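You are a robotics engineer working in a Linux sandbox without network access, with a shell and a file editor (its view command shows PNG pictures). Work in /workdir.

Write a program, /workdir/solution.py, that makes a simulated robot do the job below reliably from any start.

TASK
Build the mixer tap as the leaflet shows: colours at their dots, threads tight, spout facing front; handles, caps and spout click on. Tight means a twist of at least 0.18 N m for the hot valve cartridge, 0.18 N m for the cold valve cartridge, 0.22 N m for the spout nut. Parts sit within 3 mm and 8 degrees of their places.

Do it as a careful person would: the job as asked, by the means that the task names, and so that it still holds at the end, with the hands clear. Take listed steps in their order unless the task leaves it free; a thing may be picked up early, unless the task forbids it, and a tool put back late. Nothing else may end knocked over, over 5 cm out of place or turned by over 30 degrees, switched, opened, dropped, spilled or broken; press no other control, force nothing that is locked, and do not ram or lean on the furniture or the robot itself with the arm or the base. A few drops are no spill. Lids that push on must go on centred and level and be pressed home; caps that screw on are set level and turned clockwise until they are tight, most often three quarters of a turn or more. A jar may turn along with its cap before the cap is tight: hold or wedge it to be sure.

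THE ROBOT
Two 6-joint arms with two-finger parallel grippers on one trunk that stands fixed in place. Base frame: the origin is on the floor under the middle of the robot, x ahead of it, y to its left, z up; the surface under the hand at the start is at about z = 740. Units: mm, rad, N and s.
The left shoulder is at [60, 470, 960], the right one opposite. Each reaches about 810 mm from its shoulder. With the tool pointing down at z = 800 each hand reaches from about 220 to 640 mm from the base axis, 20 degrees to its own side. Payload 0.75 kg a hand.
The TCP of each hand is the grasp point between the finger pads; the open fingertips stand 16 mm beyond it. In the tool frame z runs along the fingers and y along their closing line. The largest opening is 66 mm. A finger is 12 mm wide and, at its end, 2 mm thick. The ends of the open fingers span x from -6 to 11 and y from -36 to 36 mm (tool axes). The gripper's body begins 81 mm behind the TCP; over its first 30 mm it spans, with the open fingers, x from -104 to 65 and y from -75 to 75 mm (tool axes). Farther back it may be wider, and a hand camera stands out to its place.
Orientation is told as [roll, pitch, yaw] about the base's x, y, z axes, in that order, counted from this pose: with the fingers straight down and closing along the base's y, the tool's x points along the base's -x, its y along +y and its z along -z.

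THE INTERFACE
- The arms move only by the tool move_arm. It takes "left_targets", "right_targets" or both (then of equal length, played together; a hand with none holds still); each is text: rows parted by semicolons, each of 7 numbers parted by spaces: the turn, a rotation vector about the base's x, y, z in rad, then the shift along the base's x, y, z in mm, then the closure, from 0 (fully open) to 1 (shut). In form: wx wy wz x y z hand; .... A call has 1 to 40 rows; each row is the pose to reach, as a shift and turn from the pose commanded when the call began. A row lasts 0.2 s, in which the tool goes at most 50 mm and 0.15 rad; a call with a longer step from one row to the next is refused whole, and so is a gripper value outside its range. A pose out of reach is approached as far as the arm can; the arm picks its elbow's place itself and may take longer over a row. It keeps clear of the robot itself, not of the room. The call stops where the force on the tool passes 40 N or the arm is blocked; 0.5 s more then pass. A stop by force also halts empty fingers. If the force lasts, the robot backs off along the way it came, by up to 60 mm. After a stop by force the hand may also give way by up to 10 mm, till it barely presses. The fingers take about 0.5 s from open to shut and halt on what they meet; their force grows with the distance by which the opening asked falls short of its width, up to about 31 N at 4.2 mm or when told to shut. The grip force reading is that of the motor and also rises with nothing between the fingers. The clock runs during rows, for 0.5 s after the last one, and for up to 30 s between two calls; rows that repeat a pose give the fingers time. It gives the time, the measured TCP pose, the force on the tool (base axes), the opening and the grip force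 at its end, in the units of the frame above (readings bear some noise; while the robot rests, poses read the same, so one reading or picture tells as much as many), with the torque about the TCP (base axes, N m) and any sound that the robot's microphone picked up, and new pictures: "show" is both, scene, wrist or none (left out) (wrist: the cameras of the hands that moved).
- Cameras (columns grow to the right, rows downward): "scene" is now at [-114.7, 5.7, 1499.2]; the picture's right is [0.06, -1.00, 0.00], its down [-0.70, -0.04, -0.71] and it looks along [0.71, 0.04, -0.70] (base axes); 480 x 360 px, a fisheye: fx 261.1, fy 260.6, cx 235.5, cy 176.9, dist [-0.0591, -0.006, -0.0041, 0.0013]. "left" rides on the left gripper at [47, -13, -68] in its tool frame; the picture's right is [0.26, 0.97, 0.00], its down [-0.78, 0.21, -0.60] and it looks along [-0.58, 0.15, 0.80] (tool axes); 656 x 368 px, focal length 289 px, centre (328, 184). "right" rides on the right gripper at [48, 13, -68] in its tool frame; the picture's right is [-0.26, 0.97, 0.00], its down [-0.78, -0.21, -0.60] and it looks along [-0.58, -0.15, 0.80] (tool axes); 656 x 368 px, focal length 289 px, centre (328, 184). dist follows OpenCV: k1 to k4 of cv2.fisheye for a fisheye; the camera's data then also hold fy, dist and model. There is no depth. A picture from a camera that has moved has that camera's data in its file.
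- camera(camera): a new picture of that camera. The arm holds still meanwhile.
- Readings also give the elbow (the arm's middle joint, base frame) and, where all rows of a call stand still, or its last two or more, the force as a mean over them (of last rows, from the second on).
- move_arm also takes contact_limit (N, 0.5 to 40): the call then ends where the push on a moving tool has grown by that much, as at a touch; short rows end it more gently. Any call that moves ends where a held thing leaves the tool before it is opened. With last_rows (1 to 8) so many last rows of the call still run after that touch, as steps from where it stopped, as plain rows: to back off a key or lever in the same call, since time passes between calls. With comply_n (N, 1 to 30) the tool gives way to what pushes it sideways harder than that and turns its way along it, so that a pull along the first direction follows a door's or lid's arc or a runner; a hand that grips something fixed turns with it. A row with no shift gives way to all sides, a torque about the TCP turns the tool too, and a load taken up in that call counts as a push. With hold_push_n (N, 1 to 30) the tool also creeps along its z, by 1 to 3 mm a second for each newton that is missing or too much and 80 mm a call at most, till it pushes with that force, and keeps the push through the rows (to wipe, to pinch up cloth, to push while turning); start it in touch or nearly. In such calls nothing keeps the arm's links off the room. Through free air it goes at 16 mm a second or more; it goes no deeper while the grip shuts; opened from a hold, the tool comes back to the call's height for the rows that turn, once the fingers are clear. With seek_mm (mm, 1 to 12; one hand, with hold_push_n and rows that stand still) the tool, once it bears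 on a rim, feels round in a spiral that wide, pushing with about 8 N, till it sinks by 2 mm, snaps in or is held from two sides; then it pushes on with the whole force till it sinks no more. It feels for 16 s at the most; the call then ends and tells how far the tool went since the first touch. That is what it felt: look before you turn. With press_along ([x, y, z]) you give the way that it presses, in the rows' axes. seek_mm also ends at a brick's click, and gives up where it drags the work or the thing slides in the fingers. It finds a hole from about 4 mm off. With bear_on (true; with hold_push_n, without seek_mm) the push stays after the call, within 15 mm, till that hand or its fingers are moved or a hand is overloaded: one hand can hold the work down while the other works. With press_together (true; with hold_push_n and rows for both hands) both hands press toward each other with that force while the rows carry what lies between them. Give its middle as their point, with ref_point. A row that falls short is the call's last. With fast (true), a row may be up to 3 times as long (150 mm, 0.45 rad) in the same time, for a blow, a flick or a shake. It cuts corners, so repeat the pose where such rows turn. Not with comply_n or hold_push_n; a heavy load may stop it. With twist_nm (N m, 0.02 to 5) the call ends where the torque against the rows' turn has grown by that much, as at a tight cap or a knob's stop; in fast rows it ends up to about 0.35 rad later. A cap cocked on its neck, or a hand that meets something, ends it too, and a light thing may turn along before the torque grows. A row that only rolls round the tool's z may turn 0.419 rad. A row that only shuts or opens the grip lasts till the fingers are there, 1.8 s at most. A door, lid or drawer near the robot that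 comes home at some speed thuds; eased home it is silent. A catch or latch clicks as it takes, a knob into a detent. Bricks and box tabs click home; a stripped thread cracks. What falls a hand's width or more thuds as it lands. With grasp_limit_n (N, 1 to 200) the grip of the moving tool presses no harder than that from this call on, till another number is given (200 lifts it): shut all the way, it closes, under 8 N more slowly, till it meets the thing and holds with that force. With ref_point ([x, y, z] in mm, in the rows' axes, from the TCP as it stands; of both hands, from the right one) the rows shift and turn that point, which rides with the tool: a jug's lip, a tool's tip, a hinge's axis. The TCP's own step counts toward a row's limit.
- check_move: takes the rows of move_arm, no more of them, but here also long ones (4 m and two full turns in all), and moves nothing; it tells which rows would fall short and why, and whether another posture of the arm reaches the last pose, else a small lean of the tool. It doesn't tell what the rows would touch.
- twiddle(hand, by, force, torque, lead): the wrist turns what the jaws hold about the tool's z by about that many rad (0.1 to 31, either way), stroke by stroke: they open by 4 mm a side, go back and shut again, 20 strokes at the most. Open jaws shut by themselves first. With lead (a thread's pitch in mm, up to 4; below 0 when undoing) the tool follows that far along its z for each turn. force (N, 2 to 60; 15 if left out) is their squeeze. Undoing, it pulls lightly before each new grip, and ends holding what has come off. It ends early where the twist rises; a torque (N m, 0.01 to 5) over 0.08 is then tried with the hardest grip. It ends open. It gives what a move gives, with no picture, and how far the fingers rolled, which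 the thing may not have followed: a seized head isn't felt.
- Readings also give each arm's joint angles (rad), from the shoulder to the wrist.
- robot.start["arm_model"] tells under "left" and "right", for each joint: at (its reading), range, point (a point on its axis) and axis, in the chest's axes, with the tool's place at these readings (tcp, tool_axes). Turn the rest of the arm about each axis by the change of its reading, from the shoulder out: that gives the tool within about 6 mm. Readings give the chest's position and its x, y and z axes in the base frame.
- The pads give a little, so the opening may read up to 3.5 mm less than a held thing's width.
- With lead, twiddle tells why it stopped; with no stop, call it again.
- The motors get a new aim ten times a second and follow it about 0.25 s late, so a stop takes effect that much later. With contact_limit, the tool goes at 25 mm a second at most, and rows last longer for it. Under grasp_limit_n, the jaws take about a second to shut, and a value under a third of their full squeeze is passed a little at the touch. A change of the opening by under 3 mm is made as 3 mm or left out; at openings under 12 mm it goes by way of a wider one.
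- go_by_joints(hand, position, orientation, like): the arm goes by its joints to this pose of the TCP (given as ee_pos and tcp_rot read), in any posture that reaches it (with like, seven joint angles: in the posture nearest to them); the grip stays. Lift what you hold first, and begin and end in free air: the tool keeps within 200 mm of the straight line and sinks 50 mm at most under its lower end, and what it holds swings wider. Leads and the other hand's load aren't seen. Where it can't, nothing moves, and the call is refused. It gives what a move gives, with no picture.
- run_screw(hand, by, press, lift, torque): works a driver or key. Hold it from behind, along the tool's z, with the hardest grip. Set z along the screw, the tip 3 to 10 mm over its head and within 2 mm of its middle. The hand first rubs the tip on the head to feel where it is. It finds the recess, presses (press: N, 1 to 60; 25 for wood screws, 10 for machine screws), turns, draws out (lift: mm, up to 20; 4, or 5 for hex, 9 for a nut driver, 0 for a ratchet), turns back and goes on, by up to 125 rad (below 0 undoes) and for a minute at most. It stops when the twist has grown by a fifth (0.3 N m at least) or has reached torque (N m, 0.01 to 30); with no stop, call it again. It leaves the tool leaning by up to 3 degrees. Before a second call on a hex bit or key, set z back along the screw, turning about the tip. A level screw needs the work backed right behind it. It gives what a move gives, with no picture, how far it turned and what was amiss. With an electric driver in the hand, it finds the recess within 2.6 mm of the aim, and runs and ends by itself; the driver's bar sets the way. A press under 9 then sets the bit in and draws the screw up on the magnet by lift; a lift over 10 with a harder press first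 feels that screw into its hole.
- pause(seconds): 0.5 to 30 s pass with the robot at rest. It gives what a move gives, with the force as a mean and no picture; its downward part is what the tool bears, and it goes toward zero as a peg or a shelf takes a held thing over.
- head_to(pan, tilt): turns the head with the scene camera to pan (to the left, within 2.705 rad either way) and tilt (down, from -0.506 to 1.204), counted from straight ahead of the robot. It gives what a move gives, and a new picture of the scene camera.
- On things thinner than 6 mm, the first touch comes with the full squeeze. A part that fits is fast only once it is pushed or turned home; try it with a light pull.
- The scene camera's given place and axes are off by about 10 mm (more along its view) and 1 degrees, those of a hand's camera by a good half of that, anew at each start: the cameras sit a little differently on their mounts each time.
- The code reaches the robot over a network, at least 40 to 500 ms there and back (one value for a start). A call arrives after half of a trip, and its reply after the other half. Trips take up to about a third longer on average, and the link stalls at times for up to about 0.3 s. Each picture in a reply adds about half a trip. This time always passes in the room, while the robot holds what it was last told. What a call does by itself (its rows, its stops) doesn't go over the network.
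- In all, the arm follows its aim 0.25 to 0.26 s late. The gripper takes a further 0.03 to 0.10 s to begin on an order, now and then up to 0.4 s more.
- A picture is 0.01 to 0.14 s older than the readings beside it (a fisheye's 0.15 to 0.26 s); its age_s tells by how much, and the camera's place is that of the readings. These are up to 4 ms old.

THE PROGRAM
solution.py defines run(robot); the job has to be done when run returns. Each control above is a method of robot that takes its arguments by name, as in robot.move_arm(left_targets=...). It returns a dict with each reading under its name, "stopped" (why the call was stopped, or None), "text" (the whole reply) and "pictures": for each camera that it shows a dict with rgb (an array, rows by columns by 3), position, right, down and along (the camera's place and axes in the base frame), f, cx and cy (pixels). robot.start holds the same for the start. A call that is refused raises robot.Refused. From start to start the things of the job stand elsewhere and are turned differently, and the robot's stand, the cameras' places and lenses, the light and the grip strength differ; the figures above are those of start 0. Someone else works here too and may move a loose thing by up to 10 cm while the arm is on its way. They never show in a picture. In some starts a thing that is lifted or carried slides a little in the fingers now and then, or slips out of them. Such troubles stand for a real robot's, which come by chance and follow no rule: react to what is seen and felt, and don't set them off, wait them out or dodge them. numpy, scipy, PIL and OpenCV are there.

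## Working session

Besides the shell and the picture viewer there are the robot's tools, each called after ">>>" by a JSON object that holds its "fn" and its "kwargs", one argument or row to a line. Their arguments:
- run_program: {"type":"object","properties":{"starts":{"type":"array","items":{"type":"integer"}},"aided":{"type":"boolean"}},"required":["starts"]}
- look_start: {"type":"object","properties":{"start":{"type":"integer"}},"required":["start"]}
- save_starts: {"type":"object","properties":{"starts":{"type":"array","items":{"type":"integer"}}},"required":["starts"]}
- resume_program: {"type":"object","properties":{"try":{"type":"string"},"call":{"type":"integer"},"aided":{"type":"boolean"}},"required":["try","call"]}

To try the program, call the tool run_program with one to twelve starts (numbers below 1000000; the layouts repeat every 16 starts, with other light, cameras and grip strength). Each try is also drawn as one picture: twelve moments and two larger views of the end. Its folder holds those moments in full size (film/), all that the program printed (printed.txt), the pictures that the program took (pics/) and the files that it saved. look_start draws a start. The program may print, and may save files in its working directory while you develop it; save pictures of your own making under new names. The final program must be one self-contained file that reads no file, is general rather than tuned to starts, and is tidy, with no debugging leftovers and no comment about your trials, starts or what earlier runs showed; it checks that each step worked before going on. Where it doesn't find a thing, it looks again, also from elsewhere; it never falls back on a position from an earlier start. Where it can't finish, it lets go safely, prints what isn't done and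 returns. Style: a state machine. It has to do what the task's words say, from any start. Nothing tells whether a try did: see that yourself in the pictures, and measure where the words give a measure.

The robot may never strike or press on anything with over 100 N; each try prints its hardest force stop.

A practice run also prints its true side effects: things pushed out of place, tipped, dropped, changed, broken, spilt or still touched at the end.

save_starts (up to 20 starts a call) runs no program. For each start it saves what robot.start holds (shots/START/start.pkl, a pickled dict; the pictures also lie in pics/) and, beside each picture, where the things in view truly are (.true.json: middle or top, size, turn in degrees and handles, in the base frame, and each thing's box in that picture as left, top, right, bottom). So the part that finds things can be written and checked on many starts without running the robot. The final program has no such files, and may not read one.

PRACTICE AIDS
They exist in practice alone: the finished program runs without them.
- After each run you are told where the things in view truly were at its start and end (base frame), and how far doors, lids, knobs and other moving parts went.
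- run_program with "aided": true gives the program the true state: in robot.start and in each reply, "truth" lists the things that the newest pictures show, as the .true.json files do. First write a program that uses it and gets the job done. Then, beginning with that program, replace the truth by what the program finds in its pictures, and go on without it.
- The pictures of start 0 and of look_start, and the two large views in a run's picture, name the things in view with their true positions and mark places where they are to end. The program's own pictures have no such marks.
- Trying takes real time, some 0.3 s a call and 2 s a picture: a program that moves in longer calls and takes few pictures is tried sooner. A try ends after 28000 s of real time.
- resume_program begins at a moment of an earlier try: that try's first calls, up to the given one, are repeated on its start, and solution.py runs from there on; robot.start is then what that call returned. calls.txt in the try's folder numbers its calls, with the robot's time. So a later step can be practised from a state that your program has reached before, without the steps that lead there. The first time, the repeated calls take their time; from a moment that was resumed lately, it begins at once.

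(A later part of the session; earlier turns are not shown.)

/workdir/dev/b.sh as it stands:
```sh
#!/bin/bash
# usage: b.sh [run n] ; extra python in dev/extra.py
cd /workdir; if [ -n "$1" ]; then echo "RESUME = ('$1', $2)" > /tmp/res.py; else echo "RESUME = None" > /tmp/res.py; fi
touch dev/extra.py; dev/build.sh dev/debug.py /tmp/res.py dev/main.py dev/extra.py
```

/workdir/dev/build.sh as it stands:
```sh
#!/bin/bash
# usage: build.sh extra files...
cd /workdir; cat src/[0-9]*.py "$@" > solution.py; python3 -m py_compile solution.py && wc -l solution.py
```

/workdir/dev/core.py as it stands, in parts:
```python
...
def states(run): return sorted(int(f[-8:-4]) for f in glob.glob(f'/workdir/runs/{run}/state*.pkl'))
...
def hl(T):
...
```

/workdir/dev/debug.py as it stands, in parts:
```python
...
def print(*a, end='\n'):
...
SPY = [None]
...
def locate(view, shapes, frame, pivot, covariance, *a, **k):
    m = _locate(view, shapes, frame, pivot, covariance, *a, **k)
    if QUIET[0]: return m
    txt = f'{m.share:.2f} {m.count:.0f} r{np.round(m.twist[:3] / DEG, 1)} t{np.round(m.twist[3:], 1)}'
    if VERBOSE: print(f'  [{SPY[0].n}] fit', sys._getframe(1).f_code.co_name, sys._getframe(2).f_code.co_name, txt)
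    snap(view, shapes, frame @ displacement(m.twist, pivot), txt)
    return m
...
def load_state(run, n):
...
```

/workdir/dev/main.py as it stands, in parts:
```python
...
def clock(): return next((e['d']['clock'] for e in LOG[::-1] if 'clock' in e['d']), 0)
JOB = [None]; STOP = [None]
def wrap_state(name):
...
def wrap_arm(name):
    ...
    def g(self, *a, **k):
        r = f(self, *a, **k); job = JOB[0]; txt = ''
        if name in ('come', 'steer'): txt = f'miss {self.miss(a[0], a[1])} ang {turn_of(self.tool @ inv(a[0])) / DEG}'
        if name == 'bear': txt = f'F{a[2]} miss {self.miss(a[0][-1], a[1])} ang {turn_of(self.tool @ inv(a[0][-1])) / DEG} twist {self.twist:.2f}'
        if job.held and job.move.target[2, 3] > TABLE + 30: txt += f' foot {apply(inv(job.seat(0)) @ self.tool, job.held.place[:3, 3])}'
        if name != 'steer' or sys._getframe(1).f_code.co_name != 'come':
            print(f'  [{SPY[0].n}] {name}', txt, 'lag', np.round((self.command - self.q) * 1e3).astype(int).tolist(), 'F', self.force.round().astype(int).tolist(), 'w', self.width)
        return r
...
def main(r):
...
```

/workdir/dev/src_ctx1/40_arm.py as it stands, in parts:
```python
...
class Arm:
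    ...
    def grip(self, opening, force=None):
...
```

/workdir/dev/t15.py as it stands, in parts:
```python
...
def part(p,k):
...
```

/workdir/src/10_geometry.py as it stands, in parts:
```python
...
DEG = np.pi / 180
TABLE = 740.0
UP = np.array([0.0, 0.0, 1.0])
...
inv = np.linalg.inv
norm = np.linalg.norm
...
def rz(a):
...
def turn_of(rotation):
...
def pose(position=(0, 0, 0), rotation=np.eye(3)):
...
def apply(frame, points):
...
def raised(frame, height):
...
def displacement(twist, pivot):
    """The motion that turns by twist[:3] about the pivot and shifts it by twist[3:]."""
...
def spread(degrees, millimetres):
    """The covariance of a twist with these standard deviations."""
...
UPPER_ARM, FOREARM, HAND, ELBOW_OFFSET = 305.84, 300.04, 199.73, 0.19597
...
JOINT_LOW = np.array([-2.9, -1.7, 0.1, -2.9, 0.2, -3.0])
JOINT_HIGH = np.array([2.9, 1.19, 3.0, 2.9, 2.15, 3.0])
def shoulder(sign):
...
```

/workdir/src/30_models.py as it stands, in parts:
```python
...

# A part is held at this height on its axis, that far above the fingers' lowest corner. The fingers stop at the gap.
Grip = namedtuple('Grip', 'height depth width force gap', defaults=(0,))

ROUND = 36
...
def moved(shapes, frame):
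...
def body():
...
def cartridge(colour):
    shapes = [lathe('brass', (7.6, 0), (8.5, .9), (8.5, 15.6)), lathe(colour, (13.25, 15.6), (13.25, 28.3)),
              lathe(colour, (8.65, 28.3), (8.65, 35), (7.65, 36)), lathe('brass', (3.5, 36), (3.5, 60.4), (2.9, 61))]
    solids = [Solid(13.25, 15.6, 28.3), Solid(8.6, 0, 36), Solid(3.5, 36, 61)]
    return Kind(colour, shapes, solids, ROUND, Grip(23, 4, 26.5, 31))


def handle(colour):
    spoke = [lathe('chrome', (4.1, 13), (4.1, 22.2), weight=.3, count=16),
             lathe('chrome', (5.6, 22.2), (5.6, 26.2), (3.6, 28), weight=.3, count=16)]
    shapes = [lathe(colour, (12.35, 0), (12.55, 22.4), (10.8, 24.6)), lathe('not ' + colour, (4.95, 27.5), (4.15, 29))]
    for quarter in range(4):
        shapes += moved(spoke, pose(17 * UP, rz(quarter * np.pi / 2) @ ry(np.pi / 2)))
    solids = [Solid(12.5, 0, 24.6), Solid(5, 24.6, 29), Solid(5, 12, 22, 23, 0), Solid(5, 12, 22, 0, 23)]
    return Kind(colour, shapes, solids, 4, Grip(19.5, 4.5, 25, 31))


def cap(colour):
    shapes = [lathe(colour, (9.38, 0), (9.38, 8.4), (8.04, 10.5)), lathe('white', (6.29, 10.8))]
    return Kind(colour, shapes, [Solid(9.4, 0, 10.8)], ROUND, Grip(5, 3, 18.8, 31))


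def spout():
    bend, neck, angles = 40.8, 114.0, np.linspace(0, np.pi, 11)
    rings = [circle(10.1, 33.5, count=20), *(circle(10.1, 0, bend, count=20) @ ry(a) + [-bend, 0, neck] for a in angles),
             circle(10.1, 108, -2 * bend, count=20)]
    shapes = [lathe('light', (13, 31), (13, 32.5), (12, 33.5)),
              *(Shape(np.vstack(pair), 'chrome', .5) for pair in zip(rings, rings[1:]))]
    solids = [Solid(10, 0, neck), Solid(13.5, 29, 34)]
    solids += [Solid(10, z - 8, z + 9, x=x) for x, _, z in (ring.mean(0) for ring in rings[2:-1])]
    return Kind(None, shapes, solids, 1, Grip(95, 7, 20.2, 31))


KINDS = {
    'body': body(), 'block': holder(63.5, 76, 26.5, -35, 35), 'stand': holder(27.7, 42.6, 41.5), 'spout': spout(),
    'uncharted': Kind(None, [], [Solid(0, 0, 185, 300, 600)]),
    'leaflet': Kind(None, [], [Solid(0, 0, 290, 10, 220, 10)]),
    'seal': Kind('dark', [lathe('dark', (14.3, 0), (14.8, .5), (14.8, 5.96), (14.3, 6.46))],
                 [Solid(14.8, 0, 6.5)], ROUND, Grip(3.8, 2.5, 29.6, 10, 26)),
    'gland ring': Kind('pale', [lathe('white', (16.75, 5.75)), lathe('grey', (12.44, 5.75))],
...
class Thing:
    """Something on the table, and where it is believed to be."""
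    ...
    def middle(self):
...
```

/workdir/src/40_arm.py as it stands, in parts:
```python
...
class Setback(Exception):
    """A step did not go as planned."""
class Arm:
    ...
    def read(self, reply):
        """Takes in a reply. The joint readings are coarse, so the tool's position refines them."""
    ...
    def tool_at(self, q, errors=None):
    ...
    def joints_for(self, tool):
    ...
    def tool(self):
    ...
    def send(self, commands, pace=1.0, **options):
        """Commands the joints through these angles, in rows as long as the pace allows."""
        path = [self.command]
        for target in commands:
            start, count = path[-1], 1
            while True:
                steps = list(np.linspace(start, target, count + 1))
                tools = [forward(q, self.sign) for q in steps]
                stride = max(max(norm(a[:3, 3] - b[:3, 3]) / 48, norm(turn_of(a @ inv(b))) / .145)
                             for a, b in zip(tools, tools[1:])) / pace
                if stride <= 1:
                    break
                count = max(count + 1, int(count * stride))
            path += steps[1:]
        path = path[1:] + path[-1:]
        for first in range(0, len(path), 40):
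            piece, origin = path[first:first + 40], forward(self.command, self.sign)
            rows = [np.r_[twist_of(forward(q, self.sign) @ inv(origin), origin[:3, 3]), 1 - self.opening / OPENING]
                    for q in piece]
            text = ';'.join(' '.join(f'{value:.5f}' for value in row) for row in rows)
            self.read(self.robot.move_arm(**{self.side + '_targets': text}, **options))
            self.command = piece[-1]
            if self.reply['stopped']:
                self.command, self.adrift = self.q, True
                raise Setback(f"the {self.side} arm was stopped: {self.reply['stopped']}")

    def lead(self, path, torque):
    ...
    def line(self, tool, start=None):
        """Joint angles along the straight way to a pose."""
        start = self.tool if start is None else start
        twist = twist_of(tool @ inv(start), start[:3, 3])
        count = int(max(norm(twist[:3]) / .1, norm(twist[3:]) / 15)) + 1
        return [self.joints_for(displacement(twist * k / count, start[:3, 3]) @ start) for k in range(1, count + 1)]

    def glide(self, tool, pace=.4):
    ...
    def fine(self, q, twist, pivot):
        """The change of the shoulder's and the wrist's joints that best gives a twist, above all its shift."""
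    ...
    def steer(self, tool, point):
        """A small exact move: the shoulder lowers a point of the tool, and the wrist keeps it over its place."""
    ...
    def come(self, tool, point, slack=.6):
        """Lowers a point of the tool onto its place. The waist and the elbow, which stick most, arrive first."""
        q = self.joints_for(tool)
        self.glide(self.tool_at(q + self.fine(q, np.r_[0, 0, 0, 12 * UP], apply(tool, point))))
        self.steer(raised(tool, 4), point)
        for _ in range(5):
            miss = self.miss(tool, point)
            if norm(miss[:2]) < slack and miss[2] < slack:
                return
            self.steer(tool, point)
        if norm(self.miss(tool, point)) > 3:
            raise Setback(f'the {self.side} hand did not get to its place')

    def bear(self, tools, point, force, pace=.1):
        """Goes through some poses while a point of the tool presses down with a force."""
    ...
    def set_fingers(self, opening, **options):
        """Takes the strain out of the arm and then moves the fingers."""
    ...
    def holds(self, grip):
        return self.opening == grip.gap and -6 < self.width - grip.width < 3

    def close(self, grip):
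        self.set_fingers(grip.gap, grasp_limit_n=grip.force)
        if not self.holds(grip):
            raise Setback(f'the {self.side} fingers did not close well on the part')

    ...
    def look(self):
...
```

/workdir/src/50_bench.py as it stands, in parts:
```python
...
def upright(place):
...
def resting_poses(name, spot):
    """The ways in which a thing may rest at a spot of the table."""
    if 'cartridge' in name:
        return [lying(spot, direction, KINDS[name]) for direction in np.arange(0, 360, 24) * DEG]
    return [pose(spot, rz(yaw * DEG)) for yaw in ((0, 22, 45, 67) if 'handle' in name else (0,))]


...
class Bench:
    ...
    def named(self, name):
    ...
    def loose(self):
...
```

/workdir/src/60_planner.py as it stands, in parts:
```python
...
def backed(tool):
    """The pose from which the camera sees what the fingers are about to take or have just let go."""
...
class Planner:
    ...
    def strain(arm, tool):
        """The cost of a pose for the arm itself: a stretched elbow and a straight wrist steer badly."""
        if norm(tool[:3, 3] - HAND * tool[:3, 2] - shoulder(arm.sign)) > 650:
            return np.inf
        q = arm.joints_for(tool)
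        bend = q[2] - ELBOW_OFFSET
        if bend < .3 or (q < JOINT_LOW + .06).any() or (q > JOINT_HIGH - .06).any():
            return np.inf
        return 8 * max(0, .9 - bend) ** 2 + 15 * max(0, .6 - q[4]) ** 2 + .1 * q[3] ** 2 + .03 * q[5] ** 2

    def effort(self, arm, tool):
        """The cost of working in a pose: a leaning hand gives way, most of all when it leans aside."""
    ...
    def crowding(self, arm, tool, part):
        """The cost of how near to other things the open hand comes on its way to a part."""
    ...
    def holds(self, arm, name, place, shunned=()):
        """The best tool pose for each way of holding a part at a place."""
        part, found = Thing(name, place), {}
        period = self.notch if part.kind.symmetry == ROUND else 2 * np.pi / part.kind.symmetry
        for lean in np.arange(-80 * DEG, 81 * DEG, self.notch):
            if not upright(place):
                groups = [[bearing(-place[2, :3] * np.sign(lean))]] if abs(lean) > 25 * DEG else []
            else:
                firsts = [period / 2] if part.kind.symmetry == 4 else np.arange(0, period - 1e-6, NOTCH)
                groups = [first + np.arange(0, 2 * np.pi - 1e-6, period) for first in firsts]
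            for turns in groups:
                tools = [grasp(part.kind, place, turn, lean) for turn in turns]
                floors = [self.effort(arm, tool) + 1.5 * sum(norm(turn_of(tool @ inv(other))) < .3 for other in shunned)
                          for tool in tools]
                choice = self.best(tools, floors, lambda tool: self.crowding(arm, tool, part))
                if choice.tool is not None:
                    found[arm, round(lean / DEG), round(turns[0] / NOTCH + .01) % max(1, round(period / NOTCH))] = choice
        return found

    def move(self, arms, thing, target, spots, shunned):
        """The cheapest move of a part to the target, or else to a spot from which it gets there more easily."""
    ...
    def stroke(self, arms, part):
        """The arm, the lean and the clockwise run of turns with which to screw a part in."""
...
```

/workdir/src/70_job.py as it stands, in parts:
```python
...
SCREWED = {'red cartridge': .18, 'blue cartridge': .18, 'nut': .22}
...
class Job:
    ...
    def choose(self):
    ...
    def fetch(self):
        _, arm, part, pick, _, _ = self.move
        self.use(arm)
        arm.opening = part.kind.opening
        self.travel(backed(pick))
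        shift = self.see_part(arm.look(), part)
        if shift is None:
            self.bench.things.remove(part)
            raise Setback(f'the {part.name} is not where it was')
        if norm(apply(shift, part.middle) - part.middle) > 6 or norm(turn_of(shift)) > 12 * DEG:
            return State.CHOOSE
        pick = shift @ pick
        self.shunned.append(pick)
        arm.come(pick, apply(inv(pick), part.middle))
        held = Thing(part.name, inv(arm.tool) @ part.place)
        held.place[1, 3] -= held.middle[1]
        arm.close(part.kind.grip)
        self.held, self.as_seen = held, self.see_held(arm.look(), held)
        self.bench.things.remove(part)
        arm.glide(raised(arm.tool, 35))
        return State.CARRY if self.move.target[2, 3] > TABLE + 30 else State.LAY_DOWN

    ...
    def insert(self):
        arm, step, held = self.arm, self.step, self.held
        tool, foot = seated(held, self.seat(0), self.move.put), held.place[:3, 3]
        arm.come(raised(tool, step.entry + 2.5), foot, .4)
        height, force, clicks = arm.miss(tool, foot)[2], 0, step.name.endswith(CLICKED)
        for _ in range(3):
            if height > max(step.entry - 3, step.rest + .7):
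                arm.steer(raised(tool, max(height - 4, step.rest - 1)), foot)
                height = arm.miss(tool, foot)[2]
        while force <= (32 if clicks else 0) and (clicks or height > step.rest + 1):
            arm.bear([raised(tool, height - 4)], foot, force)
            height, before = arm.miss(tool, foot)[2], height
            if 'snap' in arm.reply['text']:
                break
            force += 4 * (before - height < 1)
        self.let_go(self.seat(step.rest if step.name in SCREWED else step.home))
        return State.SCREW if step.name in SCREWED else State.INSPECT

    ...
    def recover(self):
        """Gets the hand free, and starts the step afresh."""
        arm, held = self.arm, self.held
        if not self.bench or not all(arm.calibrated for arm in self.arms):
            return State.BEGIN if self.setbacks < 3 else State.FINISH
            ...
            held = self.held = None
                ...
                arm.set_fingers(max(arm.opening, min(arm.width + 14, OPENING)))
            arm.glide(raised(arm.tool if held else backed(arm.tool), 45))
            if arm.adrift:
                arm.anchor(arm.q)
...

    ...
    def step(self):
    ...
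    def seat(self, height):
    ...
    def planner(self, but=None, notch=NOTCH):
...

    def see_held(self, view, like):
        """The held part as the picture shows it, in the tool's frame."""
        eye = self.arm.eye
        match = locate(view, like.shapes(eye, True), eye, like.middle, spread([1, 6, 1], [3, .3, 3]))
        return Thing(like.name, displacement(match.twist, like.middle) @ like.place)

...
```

```bash
cd /workdir; cp -r src dev/src_ctx2; python - <<'E'
import re
def sub(f,a,b,n=1):
    s=open(f).read(); assert s.count(a)>=1,(f,a); open(f,'w').write(s.replace(a,b) if n==0 else s.replace(a,b,n))
m='src/30_models.py'
sub(m,"""# A part is held at this height on its axis, that far above the fingers' lowest corner. The fingers stop at the gap.
Grip = namedtuple('Grip', 'height depth width force gap', defaults=(0,))
""","""# A part is held at this height on its axis, that far above the fingers' lowest corner, and keeps a share of its width.
Grip = namedtuple('Grip', 'height depth width force squash', defaults=(200, 1.0))
""")
sub(m,"Grip(23, 4, 26.5, 31)","Grip(23, 4, 26.5)")
sub(m,"Grip(19.5, 4.5, 25, 31)","Grip(19.5, 4.5, 25)")
sub(m,"Grip(5, 3, 18.8, 31)","Grip(5, 3, 18.8)")
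sub(m,"Grip(95, 7, 20.2, 31)","Grip(95, 7, 20.2)")
sub(m,"Grip(3.8, 2.5, 29.6, 10, 26)","Grip(3.8, 2.5, 29.6, 10, .535)")
a='src/40_arm.py'
sub(a,"""        return self.opening == grip.gap and -6 < self.width - grip.width < 3
""","""        return self.opening == 0 and -6 < self.width - grip.width * grip.squash < 3 + 10 * (1 - grip.squash)
""")
sub(a,"self.set_fingers(grip.gap, grasp_limit_n=grip.force)","self.set_fingers(0, grasp_limit_n=grip.force)")
sub(a,"""        return [self.joints_for(displacement(twist * k / count, start[:3, 3]) @ start) for k in range(1, count + 1)]
""","""        tools = [displacement(twist * k / count, start[:3, 3]) @ start for k in range(1, count + 1)]
        return [self.joints_for(tool).clip(JOINT_LOW, JOINT_HIGH) for tool in tools]
""")
sub(a,"""            if self.reply['stopped']:
                self.command, self.adrift = self.q, True
                raise Setback(f"the {self.side} arm was stopped: {self.reply['stopped']}")
""","""            if self.reply['stopped'] or 'out of reach' in self.reply['text']:
                self.command, self.adrift = self.q, True
                raise Setback(f"the {self.side} arm was stopped: {self.reply['stopped'] or 'out of reach'}")
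""")
sub(a,"""        q = self.joints_for(tool)
        self.glide(self.tool_at(q + self.fine(q, np.r_[0, 0, 0, 12 * UP], apply(tool, point))))
        self.steer(raised(tool, 4), point)
        for _ in range(5):
            miss = self.miss(tool, point)
            if norm(miss[:2]) < slack and miss[2] < slack:
                return
            self.steer(tool, point)
        if norm(self.miss(tool, point)) > 3:
            raise Setback(f'the {self.side} hand did not get to its place')
""","""        q = self.joints_for(tool)
        self.glide(self.tool_at(q + self.fine(q, np.r_[0, 0, 0, 12 * UP], apply(tool, point))))
        self.steer(raised(tool, 4), point)
        for _ in range(5):
            *aside, above = self.miss(tool, point)
            if above < slack and norm(aside) < slack - min(above, 0) / 3:
                return
            self.steer(tool, point)
        *aside, above = self.miss(tool, point)
        if norm(aside) > 2.5 or above > 3:
            raise Setback(f'the {self.side} hand did not get to its place')
""")
p='src/60_planner.py'
sub(p,"""        for lean in np.arange(-80 * DEG, 81 * DEG, self.notch):
""","""        steepest = (80 if upright(place) else 120) * DEG
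        for lean in np.arange(-steepest, steepest + DEG, self.notch):
""")
sub(p,"if abs(lean) > 25 * DEG else []","if abs(lean) > 45 * DEG else []")
sub(p,"15 * max(0, .6 - q[4]) ** 2","6 * max(0, .8 - q[4]) ** 2")
j='src/70_job.py'
s=open(j).read()
s=s.replace("""        self.held, self.as_seen = held, self.see_held(arm.look(), held)
        self.bench.things.remove(part)
""","""        view = arm.look()
        if part.kind.grip.squash < 1:
            held = self.see_held(view, held, spread(.01, [3, .01, .01]))
        self.held, self.as_seen = held, self.see_held(view, held)
        self.bench.things.remove(part)
""")
s=s.replace("""    def see_held(self, view, like):
        \"\"\"The held part as the picture shows it, in the tool's frame.\"\"\"
        eye = self.arm.eye
        match = locate(view, like.shapes(eye, True), eye, like.middle, spread([1, 6, 1], [3, .3, 3]))
""","""    def see_held(self, view, like, looseness=spread([1, 6, 1], [3, .3, 3])):
        \"\"\"The held part as the picture shows it, in the tool's frame.\"\"\"
        eye = self.arm.eye
        shapes = moved(like.shapes(eye, True), np.diag([1, like.kind.grip.squash, 1, 1]))
        match = locate(view, shapes, eye, like.middle, looseness)
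""")
s=s.replace("arm.come(raised(tool, step.entry + 2.5), foot, .4)","arm.come(raised(tool, step.entry + 2.5 + 2 * norm(tool[:2, 2])), foot, .5)")
s=s.replace("""            arm.glide(raised(arm.tool if held else backed(arm.tool), 45))
""","""            if arm.tool[2, 3] < TABLE + 200:
                arm.glide(raised(arm.tool if held else backed(arm.tool), 45))
""")
open(j,'w').write(s)
d='dev/main.py'
sub(d,"""        if name != 'steer' or sys._getframe(1).f_code.co_name != 'come':
""","""        if sys._getframe(1).f_code.co_name == 'screw' and not VERB[0]:
            if name == 'come': print(f'\\n  [{SPY[0].n}] stroke z{self.miss(a[0], a[1])[2]:.1f}', end=' ')
            if name == 'bear': m = self.miss(a[0][-1], a[1]); print(f'{self.twist * 100:.0f}' + (f'(xy{norm(m[:2]):.1f})' if norm(m[:2]) > 1.5 else '') + (f'(z{m[2]:.1f})' if abs(m[2]) > 1.2 else ''), end=' ')
        elif name == 'close': print(f'  [{SPY[0].n}] close w', self.width)
        elif name != 'steer' or sys._getframe(1).f_code.co_name != 'come':
""")
sub(d,"JOB = [None]; STOP = [None]","JOB = [None]; STOP = [None]; VERB = [0]")
sub(d,"""print(f'  [{SPY[0].n}] {name}', txt, 'lag', np.round((self.command - self.q) * 1e3).astype(int).tolist(), 'F', self.force.round().astype(int).tolist(), 'w', self.width)""","""print(f'  [{SPY[0].n}] {name}', txt, *(('lag', np.round((self.command - self.q) * 1e3).astype(int).tolist(), 'F', self.force.round().astype(int).tolist(), 'w', self.width) if VERB[0] else ()))""")
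sub(d,"""        if name in ('come', 'steer'): txt = f'miss {self.miss(a[0], a[1])} ang {turn_of(self.tool @ inv(a[0])) / DEG}'
        if name == 'bear': txt = f'F{a[2]} miss {self.miss(a[0][-1], a[1])} ang {turn_of(self.tool @ inv(a[0][-1])) / DEG} twist {self.twist:.2f}'
        if job.held and job.move.target[2, 3] > TABLE + 30: txt += f' foot {apply(inv(job.seat(0)) @ self.tool, job.held.place[:3, 3])}'
""","""        if name in ('come', 'steer'): txt = f'miss {self.miss(a[0], a[1]).round(1)} a{norm(turn_of(self.tool @ inv(a[0]))) / DEG:.1f}'
        if name == 'bear': txt = f'F{a[2]}'
        if job.held and job.move.target[2, 3] > TABLE + 30: P = inv(job.seat(0)) @ self.tool @ job.held.place; txt = (txt if name == 'bear' else '') + f' foot {P[:3, 3].round(1)} tilt {np.arccos(P[2, 2]) / DEG:.1f}'
""")
E
grep -n "fit'" dev/debug.py; sed -i "s/print(f'  \[{SPY\[0\].n}\] fit', sys._getframe(1).f_code.co_name, sys._getframe(2).f_code.co_name, txt)/print(f'  [{SPY[0].n}] fit', sys._getframe(2 if sys._getframe(1).f_code.co_name == 'sight' else 1).f_code.co_name, txt)/" dev/debug.py
cat > dev/t42.py <<'E'
exec(open('/workdir/dev/core.py').read())
for run in sys.argv[1:]:
    S=states(run); n=[s for s in S if load_state(run,s)[1]=='choose'][0]
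    job,_=load_state(run,n); print('==',run)
    while job.steps:
        t0=time.time()
        if not [t for t in job.bench.loose() if t.name==job.step.name]: job.steps.pop(0); continue
        try: job.choose()
        except Setback as e: print(e); job.steps.pop(0); continue
        m=job.move; relay=m.target[2,3]<770
        print(f'{m.thing.name:15s} {m.arm.side:5s} {m.cost:5.1f} at {m.thing.middle[:2].round()} pick {hl(m.pick)} put {hl(m.put)}', ('RELAY',m.target[:2,3].round()) if relay else '', round(time.time()-t0,1))
        m.thing.place=m.target
        if relay: continue
        if m.thing.name in SCREWED:
            t0=time.time(); k=job.planner(m.thing).stroke(job.arms,m.thing); print('      stroke',round(k.cost,1),k.arm and (k.arm.side,round(k.lean/DEG),round(k.turns[0]/DEG),round(k.turns[-1]/DEG)),round(time.time()-t0,1))
        m.thing.place=job.seat(job.step.home); m.thing.fitted=True; job.steps.pop(0)
E
python dev/t42.py 031_start0
```

```text
42:    if VERBOSE: print(f'  [{SPY[0].n}] fit', sys._getframe(1).f_code.co_name, sys._getframe(2).f_code.co_name, txt)Traceback (most recent call last):
  File "/workdir/dev/t42.py", line 3, in <module>
    S=states(run); n=[s for s in S if load_state(run,s)[1]=='choose'][0]
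                     ~~~~~~~~~~~~~~~~~~~~~~~~~~~~~~~~~~~~~~~~~~~~~~~~^^^
IndexError: list index out of range
```

```bash
cd /workdir; ls runs/031_start0 | head; ls runs/030_start0 | grep state | head -3; python - <<'E'
exec(open('/workdir/dev/core.py').read())
for r in ('031_start0','031_start4','031_start13','030_start0'): print(r,[(s,load_state(r,s)[1]) for s in states(r)][:6])
E
```

```text
calls.txt
film
film.png
log.pkl
o0003_0.jpg
o0003_1.jpg
o0003_2.jpg
o0010_0.jpg
o0012_0.jpg
o0014_0.jpg
state0026.pkl
state0047.pkl
state0056.pkl
031_start0 [(26, 'survey'), (49, 'fetch'), (61, 'carry'), (63, 'insert'), (72, 'inspect'), (73, 'fetch')]
031_start4 [(20, 'survey'), (37, 'fetch'), (49, 'carry'), (51, 'insert'), (63, 'inspect'), (64, 'fetch')]
031_start13 [(20, 'survey'), (42, 'fetch'), (44, 'recover'), (47, 'survey'), (48, 'recover'), (52, 'recover')]
030_start0 [(26, 'survey'), (47, 'fetch'), (56, 'carry'), (58, 'insert'), (68, 'inspect'), (69, 'fetch')]
```

```bash
cd /workdir; sed -i "s/\[1\]=='choose'\]/[1]=='fetch']/" dev/t42.py; python dev/t42.py 031_start0; dev/b.sh; python -c "import ast;ast.parse(open('solution.py').read())"
```

```text
== 031_start0
seal            left    0.1 at [341. 152.] pick h-60 l-0 put h-39 l0  1.6
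seal            left    0.7 at [318. 238.] pick h-40 l-20 put h151 l-20  0.8
red cartridge   left    6.7 at [644. 399.] pick h-53 l10 put h0 l10 ('RELAY', array([257.,  40.])) 4.3
red cartridge   left    3.3 at [280.  40.] pick h180 l30 put h-179 l-60  4.0
      stroke 1.2 ('left', 0, -310, -490) 1.4
blue cartridge  left    6.2 at [417. 161.] pick h-30 l2 put h-48 l0 ('RELAY', array([265., 137.])) 4.1
blue cartridge  left    2.8 at [280. 120.] pick h-48 l-30 put h-9 l60  0.5
      stroke 3.2 ('left', 20, 0, -100) 1.0
gland ring      left    0.6 at [476. 337.] pick h-20 l-10 put h-159 l-10  1.3
nut             right   3.4 at [ 632. -295.] pick h50 l10 put h70 l10 ('RELAY', array([280.,  40.])) 3.0
nut             left    0.2 at [280.  40.] pick h-120 l10 put h-39 l10  0.9
      stroke 1.6 ('left', 10, -320, -480) 1.1
shroud          left    0.1 at [602. 264.] pick h-20 l10 put h-39 l10  1.8
shroud          right   1.1 at [ 304. -134.] pick h50 l-30 put h-149 l-30  1.0
red handle      left    2.6 at [651. 118.] pick h-29 l30 put h46 l30  0.1
blue handle     left    0.5 at [344. -39.] pick h-87 l20 put h-44 l20  0.2
red cap         left    2.3 at [459. 447.] pick h-0 l-10 put h41 l-10  1.5
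blue cap        left    2.9 at [378. 101.] pick h-110 l20 put h-49 l20  1.5
spout           right   4.1 at [ 595. -203.] pick h180 l-10 put h180 l-10 ('RELAY', array([300.,   0.])) 7.5
spout           left    0.5 at [300.   0.] pick h180 l-10 put h-179 l-10  2.7
1630 solution.py
```

```bash
cd /workdir; cat > dev/t43.py <<'E'
exec(open('/workdir/dev/core.py').read())
run='031_start0'; S=states(run); n=[s for s in S if load_state(run,s)[1]=='fetch'][0]
for H in (95,110):
  K=KINDS['spout']; K.grip=K.grip._replace(height=H); K.middle=UP*H; K.extent=norm(K.corners-K.middle,axis=1).max()
  for boss in [(490,100),(490,-150),(490,50),(490,150),(490,0),(440,50),(440,100),(540,0)]:
    job,_=load_state(run,n); B=job.bench; d=np.r_[np.array(boss)+[4,10]-B.body.place[:2,3],0]
    for t in B.things: t.place=pose(d)@t.place
    while len(job.steps)>1:
        t=[t for t in B.loose() if t.name==job.step.name][0]; t.place=job.seat(job.step.home); t.fitted=True; job.steps.pop(0)
    part=B.named('spout')[0]; m=job.planner(part).move(job.arms,part,job.seat(job.step.rest),[],[])
    if m.arm:
        w=[norm(T[:3,3]-HAND*T[:3,2]-shoulder(m.arm.sign)).round() for T in (m.pick,m.put)]
        P=job.planner(part)
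        print(H,boss,m.arm.side,round(m.cost,1),hl(m.pick),hl(m.put),w,'eff',round(P.effort(m.arm,m.put),1),'crowd',round(P.crowding(m.arm,m.put,Thing('spout',m.target)),1),m.arm.joints_for(m.put),m.arm.joints_for(m.pick))
    else: print(H,boss,None)
E
python dev/t43.py
```

```text
95 (490, 100) right 4.1 h-100 l-50 h-99 l-50 [np.float64(515.0), np.float64(591.0)] eff 2.0 crowd 0.1 [0.78 0.97 0.85 0.81 0.69 2.09] [0.17 0.72 1.42 1.15 0.94 1.28]
95 (490, -150) right 0.5 h160 l0 h161 l0 [np.float64(537.0), np.float64(557.0)] eff 0.1 crowd 0.0 [ 0.63  0.68  1.13  0.06  1.34 -2.16] [-0.02  0.65  1.27  0.06  1.22 -2.78]
95 (490, 50) right 3.6 h-90 l-40 h-89 l-40 [np.float64(538.0), np.float64(593.0)] eff 1.8 crowd 0.1 [0.71 0.93 0.83 0.69 0.97 2.03] [0.1  0.74 1.28 0.85 1.14 1.35]
95 (490, 150) right 5.7 h-110 l-60 h-109 l-60 [np.float64(492.0), np.float64(595.0)] eff 3.2 crowd 0.3 [0.86 1.04 0.8  0.91 0.4  2.15] [0.26 0.72 1.55 1.58 0.76 1.05]
95 (490, 0) right 2.6 h180 l-30 h-179 l-30 [np.float64(460.0), np.float64(587.0)] eff 1.3 crowd 0.1 [ 0.95  0.87  0.87 -0.41  1.14 -2.04] [ 0.34  0.47  1.7  -0.34  0.51 -2.47]
95 (440, 50) right 2.9 h-90 l-40 h-89 l-40 [np.float64(489.0), np.float64(558.0)] eff 1.2 crowd 0.0 [0.77 0.77 1.14 0.74 0.82 1.98] [0.12 0.59 1.56 0.9  1.04 1.25]
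95 (440, 100) right 3.4 h-90 l-40 h-89 l-40 [np.float64(500.0), np.float64(594.0)] eff 1.8 crowd 0.1 [0.83 0.93 0.82 0.63 0.91 2.16] [0.22 0.62 1.51 0.91 0.99 1.34]
95 (540, 0) right 3.9 h-100 l-50 h-99 l-50 [np.float64(553.0), np.float64(564.0)] eff 1.6 crowd 0.0 [0.58 0.84 1.1  1.   0.75 1.77] [-0.03  0.85  1.17  1.04  1.16  1.3 ]
110 (490, 100) right 4.8 h-100 l-60 h-99 l-60 [np.float64(507.0), np.float64(574.0)] eff 2.1 crowd 0.1 [0.76 0.91 1.01 1.22 0.59 1.69] [0.13 0.73 1.46 1.36 1.01 1.1 ]
110 (490, -150) right 0.1 h10 l0 h11 l0 [np.float64(545.0), np.float64(565.0)] eff 0.0 crowd 0.0 [0.62 0.68 1.08 0.07 1.39 0.44] [-0.02  0.65  1.21  0.07  1.29 -0.17]
110 (490, 50) right 4.9 h-100 l-60 h-99 l-60 [np.float64(501.0), np.float64(540.0)] eff 2.1 crowd 0.1 [0.69 0.78 1.26 1.4  0.61 1.45] [0.03 0.72 1.5  1.33 1.09 1.05]
110 (490, 150) right 5.6 h-110 l-60 h-109 l-60 [np.float64(492.0), np.float64(596.0)] eff 3.1 crowd 0.3 [0.86 1.02 0.79 0.86 0.42 2.2 ] [0.26 0.69 1.55 1.55 0.77 1.1 ]
110 (490, 0) right 2.7 h180 l-30 h-179 l-30 [np.float64(463.0), np.float64(589.0)] eff 1.4 crowd 0.2 [ 0.95  0.86  0.84 -0.41  1.17 -2.06] [ 0.34  0.44  1.69 -0.31  0.55 -2.5 ]
110 (440, 50) right 4.1 h180 l-40 h-179 l-40 [np.float64(412.0), np.float64(589.0)] eff 2.0 crowd 0.2 [ 1.12  0.91  0.82 -0.63  1.18 -1.83] [ 0.53  0.36  1.92 -0.94  0.44 -1.74]
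110 (440, 100) right 4.9 h-90 l-60 h-89 l-60 [np.float64(488.0), np.float64(559.0)] eff 2.0 crowd 0.1 [0.78 0.85 1.13 1.31 0.7  1.52] [0.13 0.68 1.57 1.31 1.13 0.99]
110 (540, 0) right 4.4 h180 l-40 h-179 l-40 [np.float64(479.0), np.float64(597.0)] eff 2.2 crowd 0.2 [ 0.92  0.94  0.75 -0.57  1.08 -2.02] [ 0.32  0.53  1.61 -0.57  0.4  -2.28]
```

```bash
cd /workdir; python - <<'E'
def sub(f,a,b):
    s=open(f).read(); assert s.count(a)>=1,(f,a); open(f,'w').write(s.replace(a,b,1))
sub('src/50_bench.py',"""    return [pose(spot, rz(yaw * DEG)) for yaw in ((0, 22, 45, 67) if 'handle' in name else (0,))]
""","""    yaws = {ROUND: [0], 4: [0, 22, 45, 67], 1: []}[KINDS[name].symmetry]
    return [pose(spot, rz(yaw * DEG)) for yaw in yaws]
""")
E
dev/b.sh
```

```text
1631 solution.py
```

>>> {"fn": "run_program", "kwargs": {
  "starts": [0,1,4,13],
  "aided": true
}}

```text
start 0: the program ran to its end; ended at 1666 s after 951 calls; force stops 0; side effects: none; picture: runs/032_start0/film.png
truly, at the start (base frame, mm): valve seal middle [314.0, 230.0, 743.0], turned -159.0 degrees; chrome shroud middle [598.0, 248.0, 759.0], turned -87.0 degrees; valve seal middle [335.0, 144.0, 743.0], turned 151.0 degrees; chrome shroud middle [291.0, -142.0, 759.0], turned -52.0 degrees; nylon gland ring middle [474.0, 325.0, 743.0], turned 135.0 degrees; spout nut middle [617.0, -309.0, 750.0], turned -172.0 degrees; swan neck spout middle [539.0, -210.0, 835.0], turned -90.0 degrees; hot valve cartridge middle [645.0, 377.0, 753.0], turned 123.0 degrees; cold valve cartridge middle [414.0, 149.0, 757.0], turned 141.0 degrees; hot cross handle middle [644.0, 101.0, 755.0], turned -165.0 degrees; cold cross handle middle [334.0, -47.0, 755.0], turned 126.0 degrees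; cold index cap middle [370.0, 92.0, 746.0], turned -59.0 degrees
truly, at the end (base frame, mm): chrome shroud middle [491.0, 176.0, 801.0], turned -107.0 degrees; chrome shroud middle [491.0, 24.0, 801.0], turned 108.0 degrees; spout nut middle [490.0, 100.0, 798.0], turned -98.0 degrees; swan neck spout middle [539.0, -210.0, 835.0], turned -90.0 degrees; hot cross handle middle [490.0, 176.0, 841.0], turned -85.0 degrees; cold cross handle middle [490.0, 24.0, 841.0], turned 88.0 degrees; cold index cap middle [490.0, 24.0, 856.0], turned 2.0 degrees
left ['spout'] clock 1666
real 1542 cpu 62 calls 951

start 1: the program ran to its end; ended at 1464 s after 716 calls; force stops 0; side effects: none; picture: runs/032_start1/film.png
truly, at the start (base frame, mm): valve seal middle [601.0, -165.0, 743.0], turned 35.0 degrees; chrome shroud middle [371.0, -180.0, 759.0], turned 60.0 degrees; valve seal middle [345.0, -57.0, 743.0], turned -18.0 degrees; chrome shroud middle [626.0, -240.0, 759.0], turned -161.0 degrees; nylon gland ring middle [337.0, -379.0, 743.0], turned 126.0 degrees; spout nut middle [496.0, -343.0, 750.0], turned -104.0 degrees; swan neck spout middle [539.0, -460.0, 835.0], turned -90.0 degrees; hot valve cartridge middle [324.0, 174.0, 753.0], turned 149.0 degrees; cold valve cartridge middle [263.0, 84.0, 753.0], turned -32.0 degrees; hot cross handle middle [435.0, 252.0, 755.0], turned 9.0 degrees; cold cross handle middle [602.0, -363.0, 755.0], turned 38.0 degrees; hot index cap middle [294.0, -110.0, 746.0], turned 22.0 degrees; cold index cap middle [669.0, -352.0, 746.0], turned 79.0 degrees
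truly, at the end (base frame, mm): chrome shroud middle [371.0, -180.0, 759.0], turned 60.0 degrees; chrome shroud middle [626.0, -240.0, 759.0], turned -161.0 degrees; spout nut middle [558.0, -190.0, 760.0], turned 102.0 degrees; swan neck spout middle [539.0, -460.0, 835.0], turned -90.0 degrees; hot valve cartridge middle [490.0, -74.0, 809.0], turned 68.0 degrees; cold valve cartridge middle [490.0, -226.0, 809.0], turned -146.0 degrees; hot cross handle middle [435.0, 252.0, 755.0], turned 9.0 degrees; cold cross handle middle [602.0, -363.0, 755.0], turned 38.0 degrees
left ['nut', 'shroud', 'shroud', 'red handle', 'blue handle', 'red cap', 'blue cap', 'spout'] clock 1464
real 1183 cpu 60 calls 716

start 4: the program ran to its end; ended at 923 s after 520 calls; force stops 0; side effects: none; picture: runs/032_start4/film.png
truly, at the start (base frame, mm): valve seal middle [309.0, 134.0, 743.0], turned 67.0 degrees; chrome shroud middle [427.0, 458.0, 759.0], turned 64.0 degrees; valve seal middle [604.0, 140.0, 743.0], turned -167.0 degrees; chrome shroud middle [441.0, -91.0, 759.0], turned 30.0 degrees; nylon gland ring middle [432.0, 334.0, 743.0], turned -37.0 degrees; spout nut middle [353.0, 205.0, 750.0], turned -152.0 degrees; swan neck spout middle [539.0, -160.0, 835.0], turned -90.0 degrees; hot valve cartridge middle [406.0, 89.0, 753.0], turned 13.0 degrees; cold valve cartridge middle [610.0, 436.0, 753.0], turned 131.0 degrees; hot cross handle middle [316.0, 438.0, 755.0], turned 5.0 degrees; cold cross handle middle [574.0, -44.0, 755.0], turned 0.0 degrees; hot index cap middle [373.0, 299.0, 746.0], turned -135.0 degrees; cold index cap middle [369.0, 101.0, 746.0], turned 8.0 degrees
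truly, at the end (base frame, mm): chrome shroud middle [427.0, 458.0, 759.0], turned 64.0 degrees; chrome shroud middle [441.0, -91.0, 759.0], turned 30.0 degrees; spout nut middle [353.0, 205.0, 750.0], turned -152.0 degrees; swan neck spout middle [539.0, -160.0, 835.0], turned -90.0 degrees; hot valve cartridge middle [490.0, 226.0, 809.0], turned 111.0 degrees; hot cross handle middle [316.0, 438.0, 755.0], turned 5.0 degrees; cold cross handle middle [574.0, -44.0, 755.0], turned 0.0 degrees
left ['blue cartridge', 'gland ring', 'nut', 'shroud', 'shroud', 'red handle', 'blue handle', 'red cap', 'blue cap', 'spout'] clock 923
real 747 cpu 64 calls 520

start 13: the program ran to its end; ended at 645 s after 308 calls; force stops 0; side effects: hk valve cold is still touched; picture: runs/032_start13/film.png
truly, at the start (base frame, mm): valve seal middle [505.0, -177.0, 743.0], turned -157.0 degrees; chrome shroud middle [365.0, 97.0, 759.0], turned -44.0 degrees; valve seal middle [305.0, -213.0, 743.0], turned 99.0 degrees; chrome shroud middle [474.0, -281.0, 759.0], turned 16.0 degrees; nylon gland ring middle [648.0, 129.0, 743.0], turned 132.0 degrees; spout nut middle [663.0, -112.0, 750.0], turned -142.0 degrees; swan neck spout middle [589.0, -310.0, 835.0], turned -90.0 degrees; hot valve cartridge middle [472.0, 368.0, 753.0], turned -177.0 degrees; cold valve cartridge middle [427.0, 195.0, 753.0], turned 94.0 degrees; hot cross handle middle [598.0, 405.0, 755.0], turned -8.0 degrees; cold cross handle middle [355.0, -95.0, 755.0], turned 118.0 degrees; hot index cap middle [517.0, 240.0, 746.0], turned -15.0 degrees; cold index cap middle [681.0, -242.0, 746.0], turned 48.0 degrees
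truly, at the end (base frame, mm): chrome shroud middle [365.0, 97.0, 759.0], turned -44.0 degrees; chrome shroud middle [474.0, -281.0, 759.0], turned 16.0 degrees; spout nut middle [663.0, -112.0, 750.0], turned -142.0 degrees; swan neck spout middle [589.0, -310.0, 835.0], turned -90.0 degrees; hot valve cartridge middle [540.0, 76.0, 809.0], turned 95.0 degrees; cold valve cartridge middle [156.0, 709.0, 1070.0], turned -132.0 degrees; hot cross handle middle [598.0, 405.0, 755.0], turned -8.0 degrees; cold cross handle middle [355.0, -95.0, 755.0], turned 118.0 degrees; cold index cap middle [681.0, -242.0, 746.0], turned 48.0 degrees
left ['blue cartridge', 'gland ring', 'nut', 'shroud', 'shroud', 'red handle', 'blue handle', 'red cap', 'blue cap', 'spout'] clock 645
real 437 cpu 30 calls 308
```

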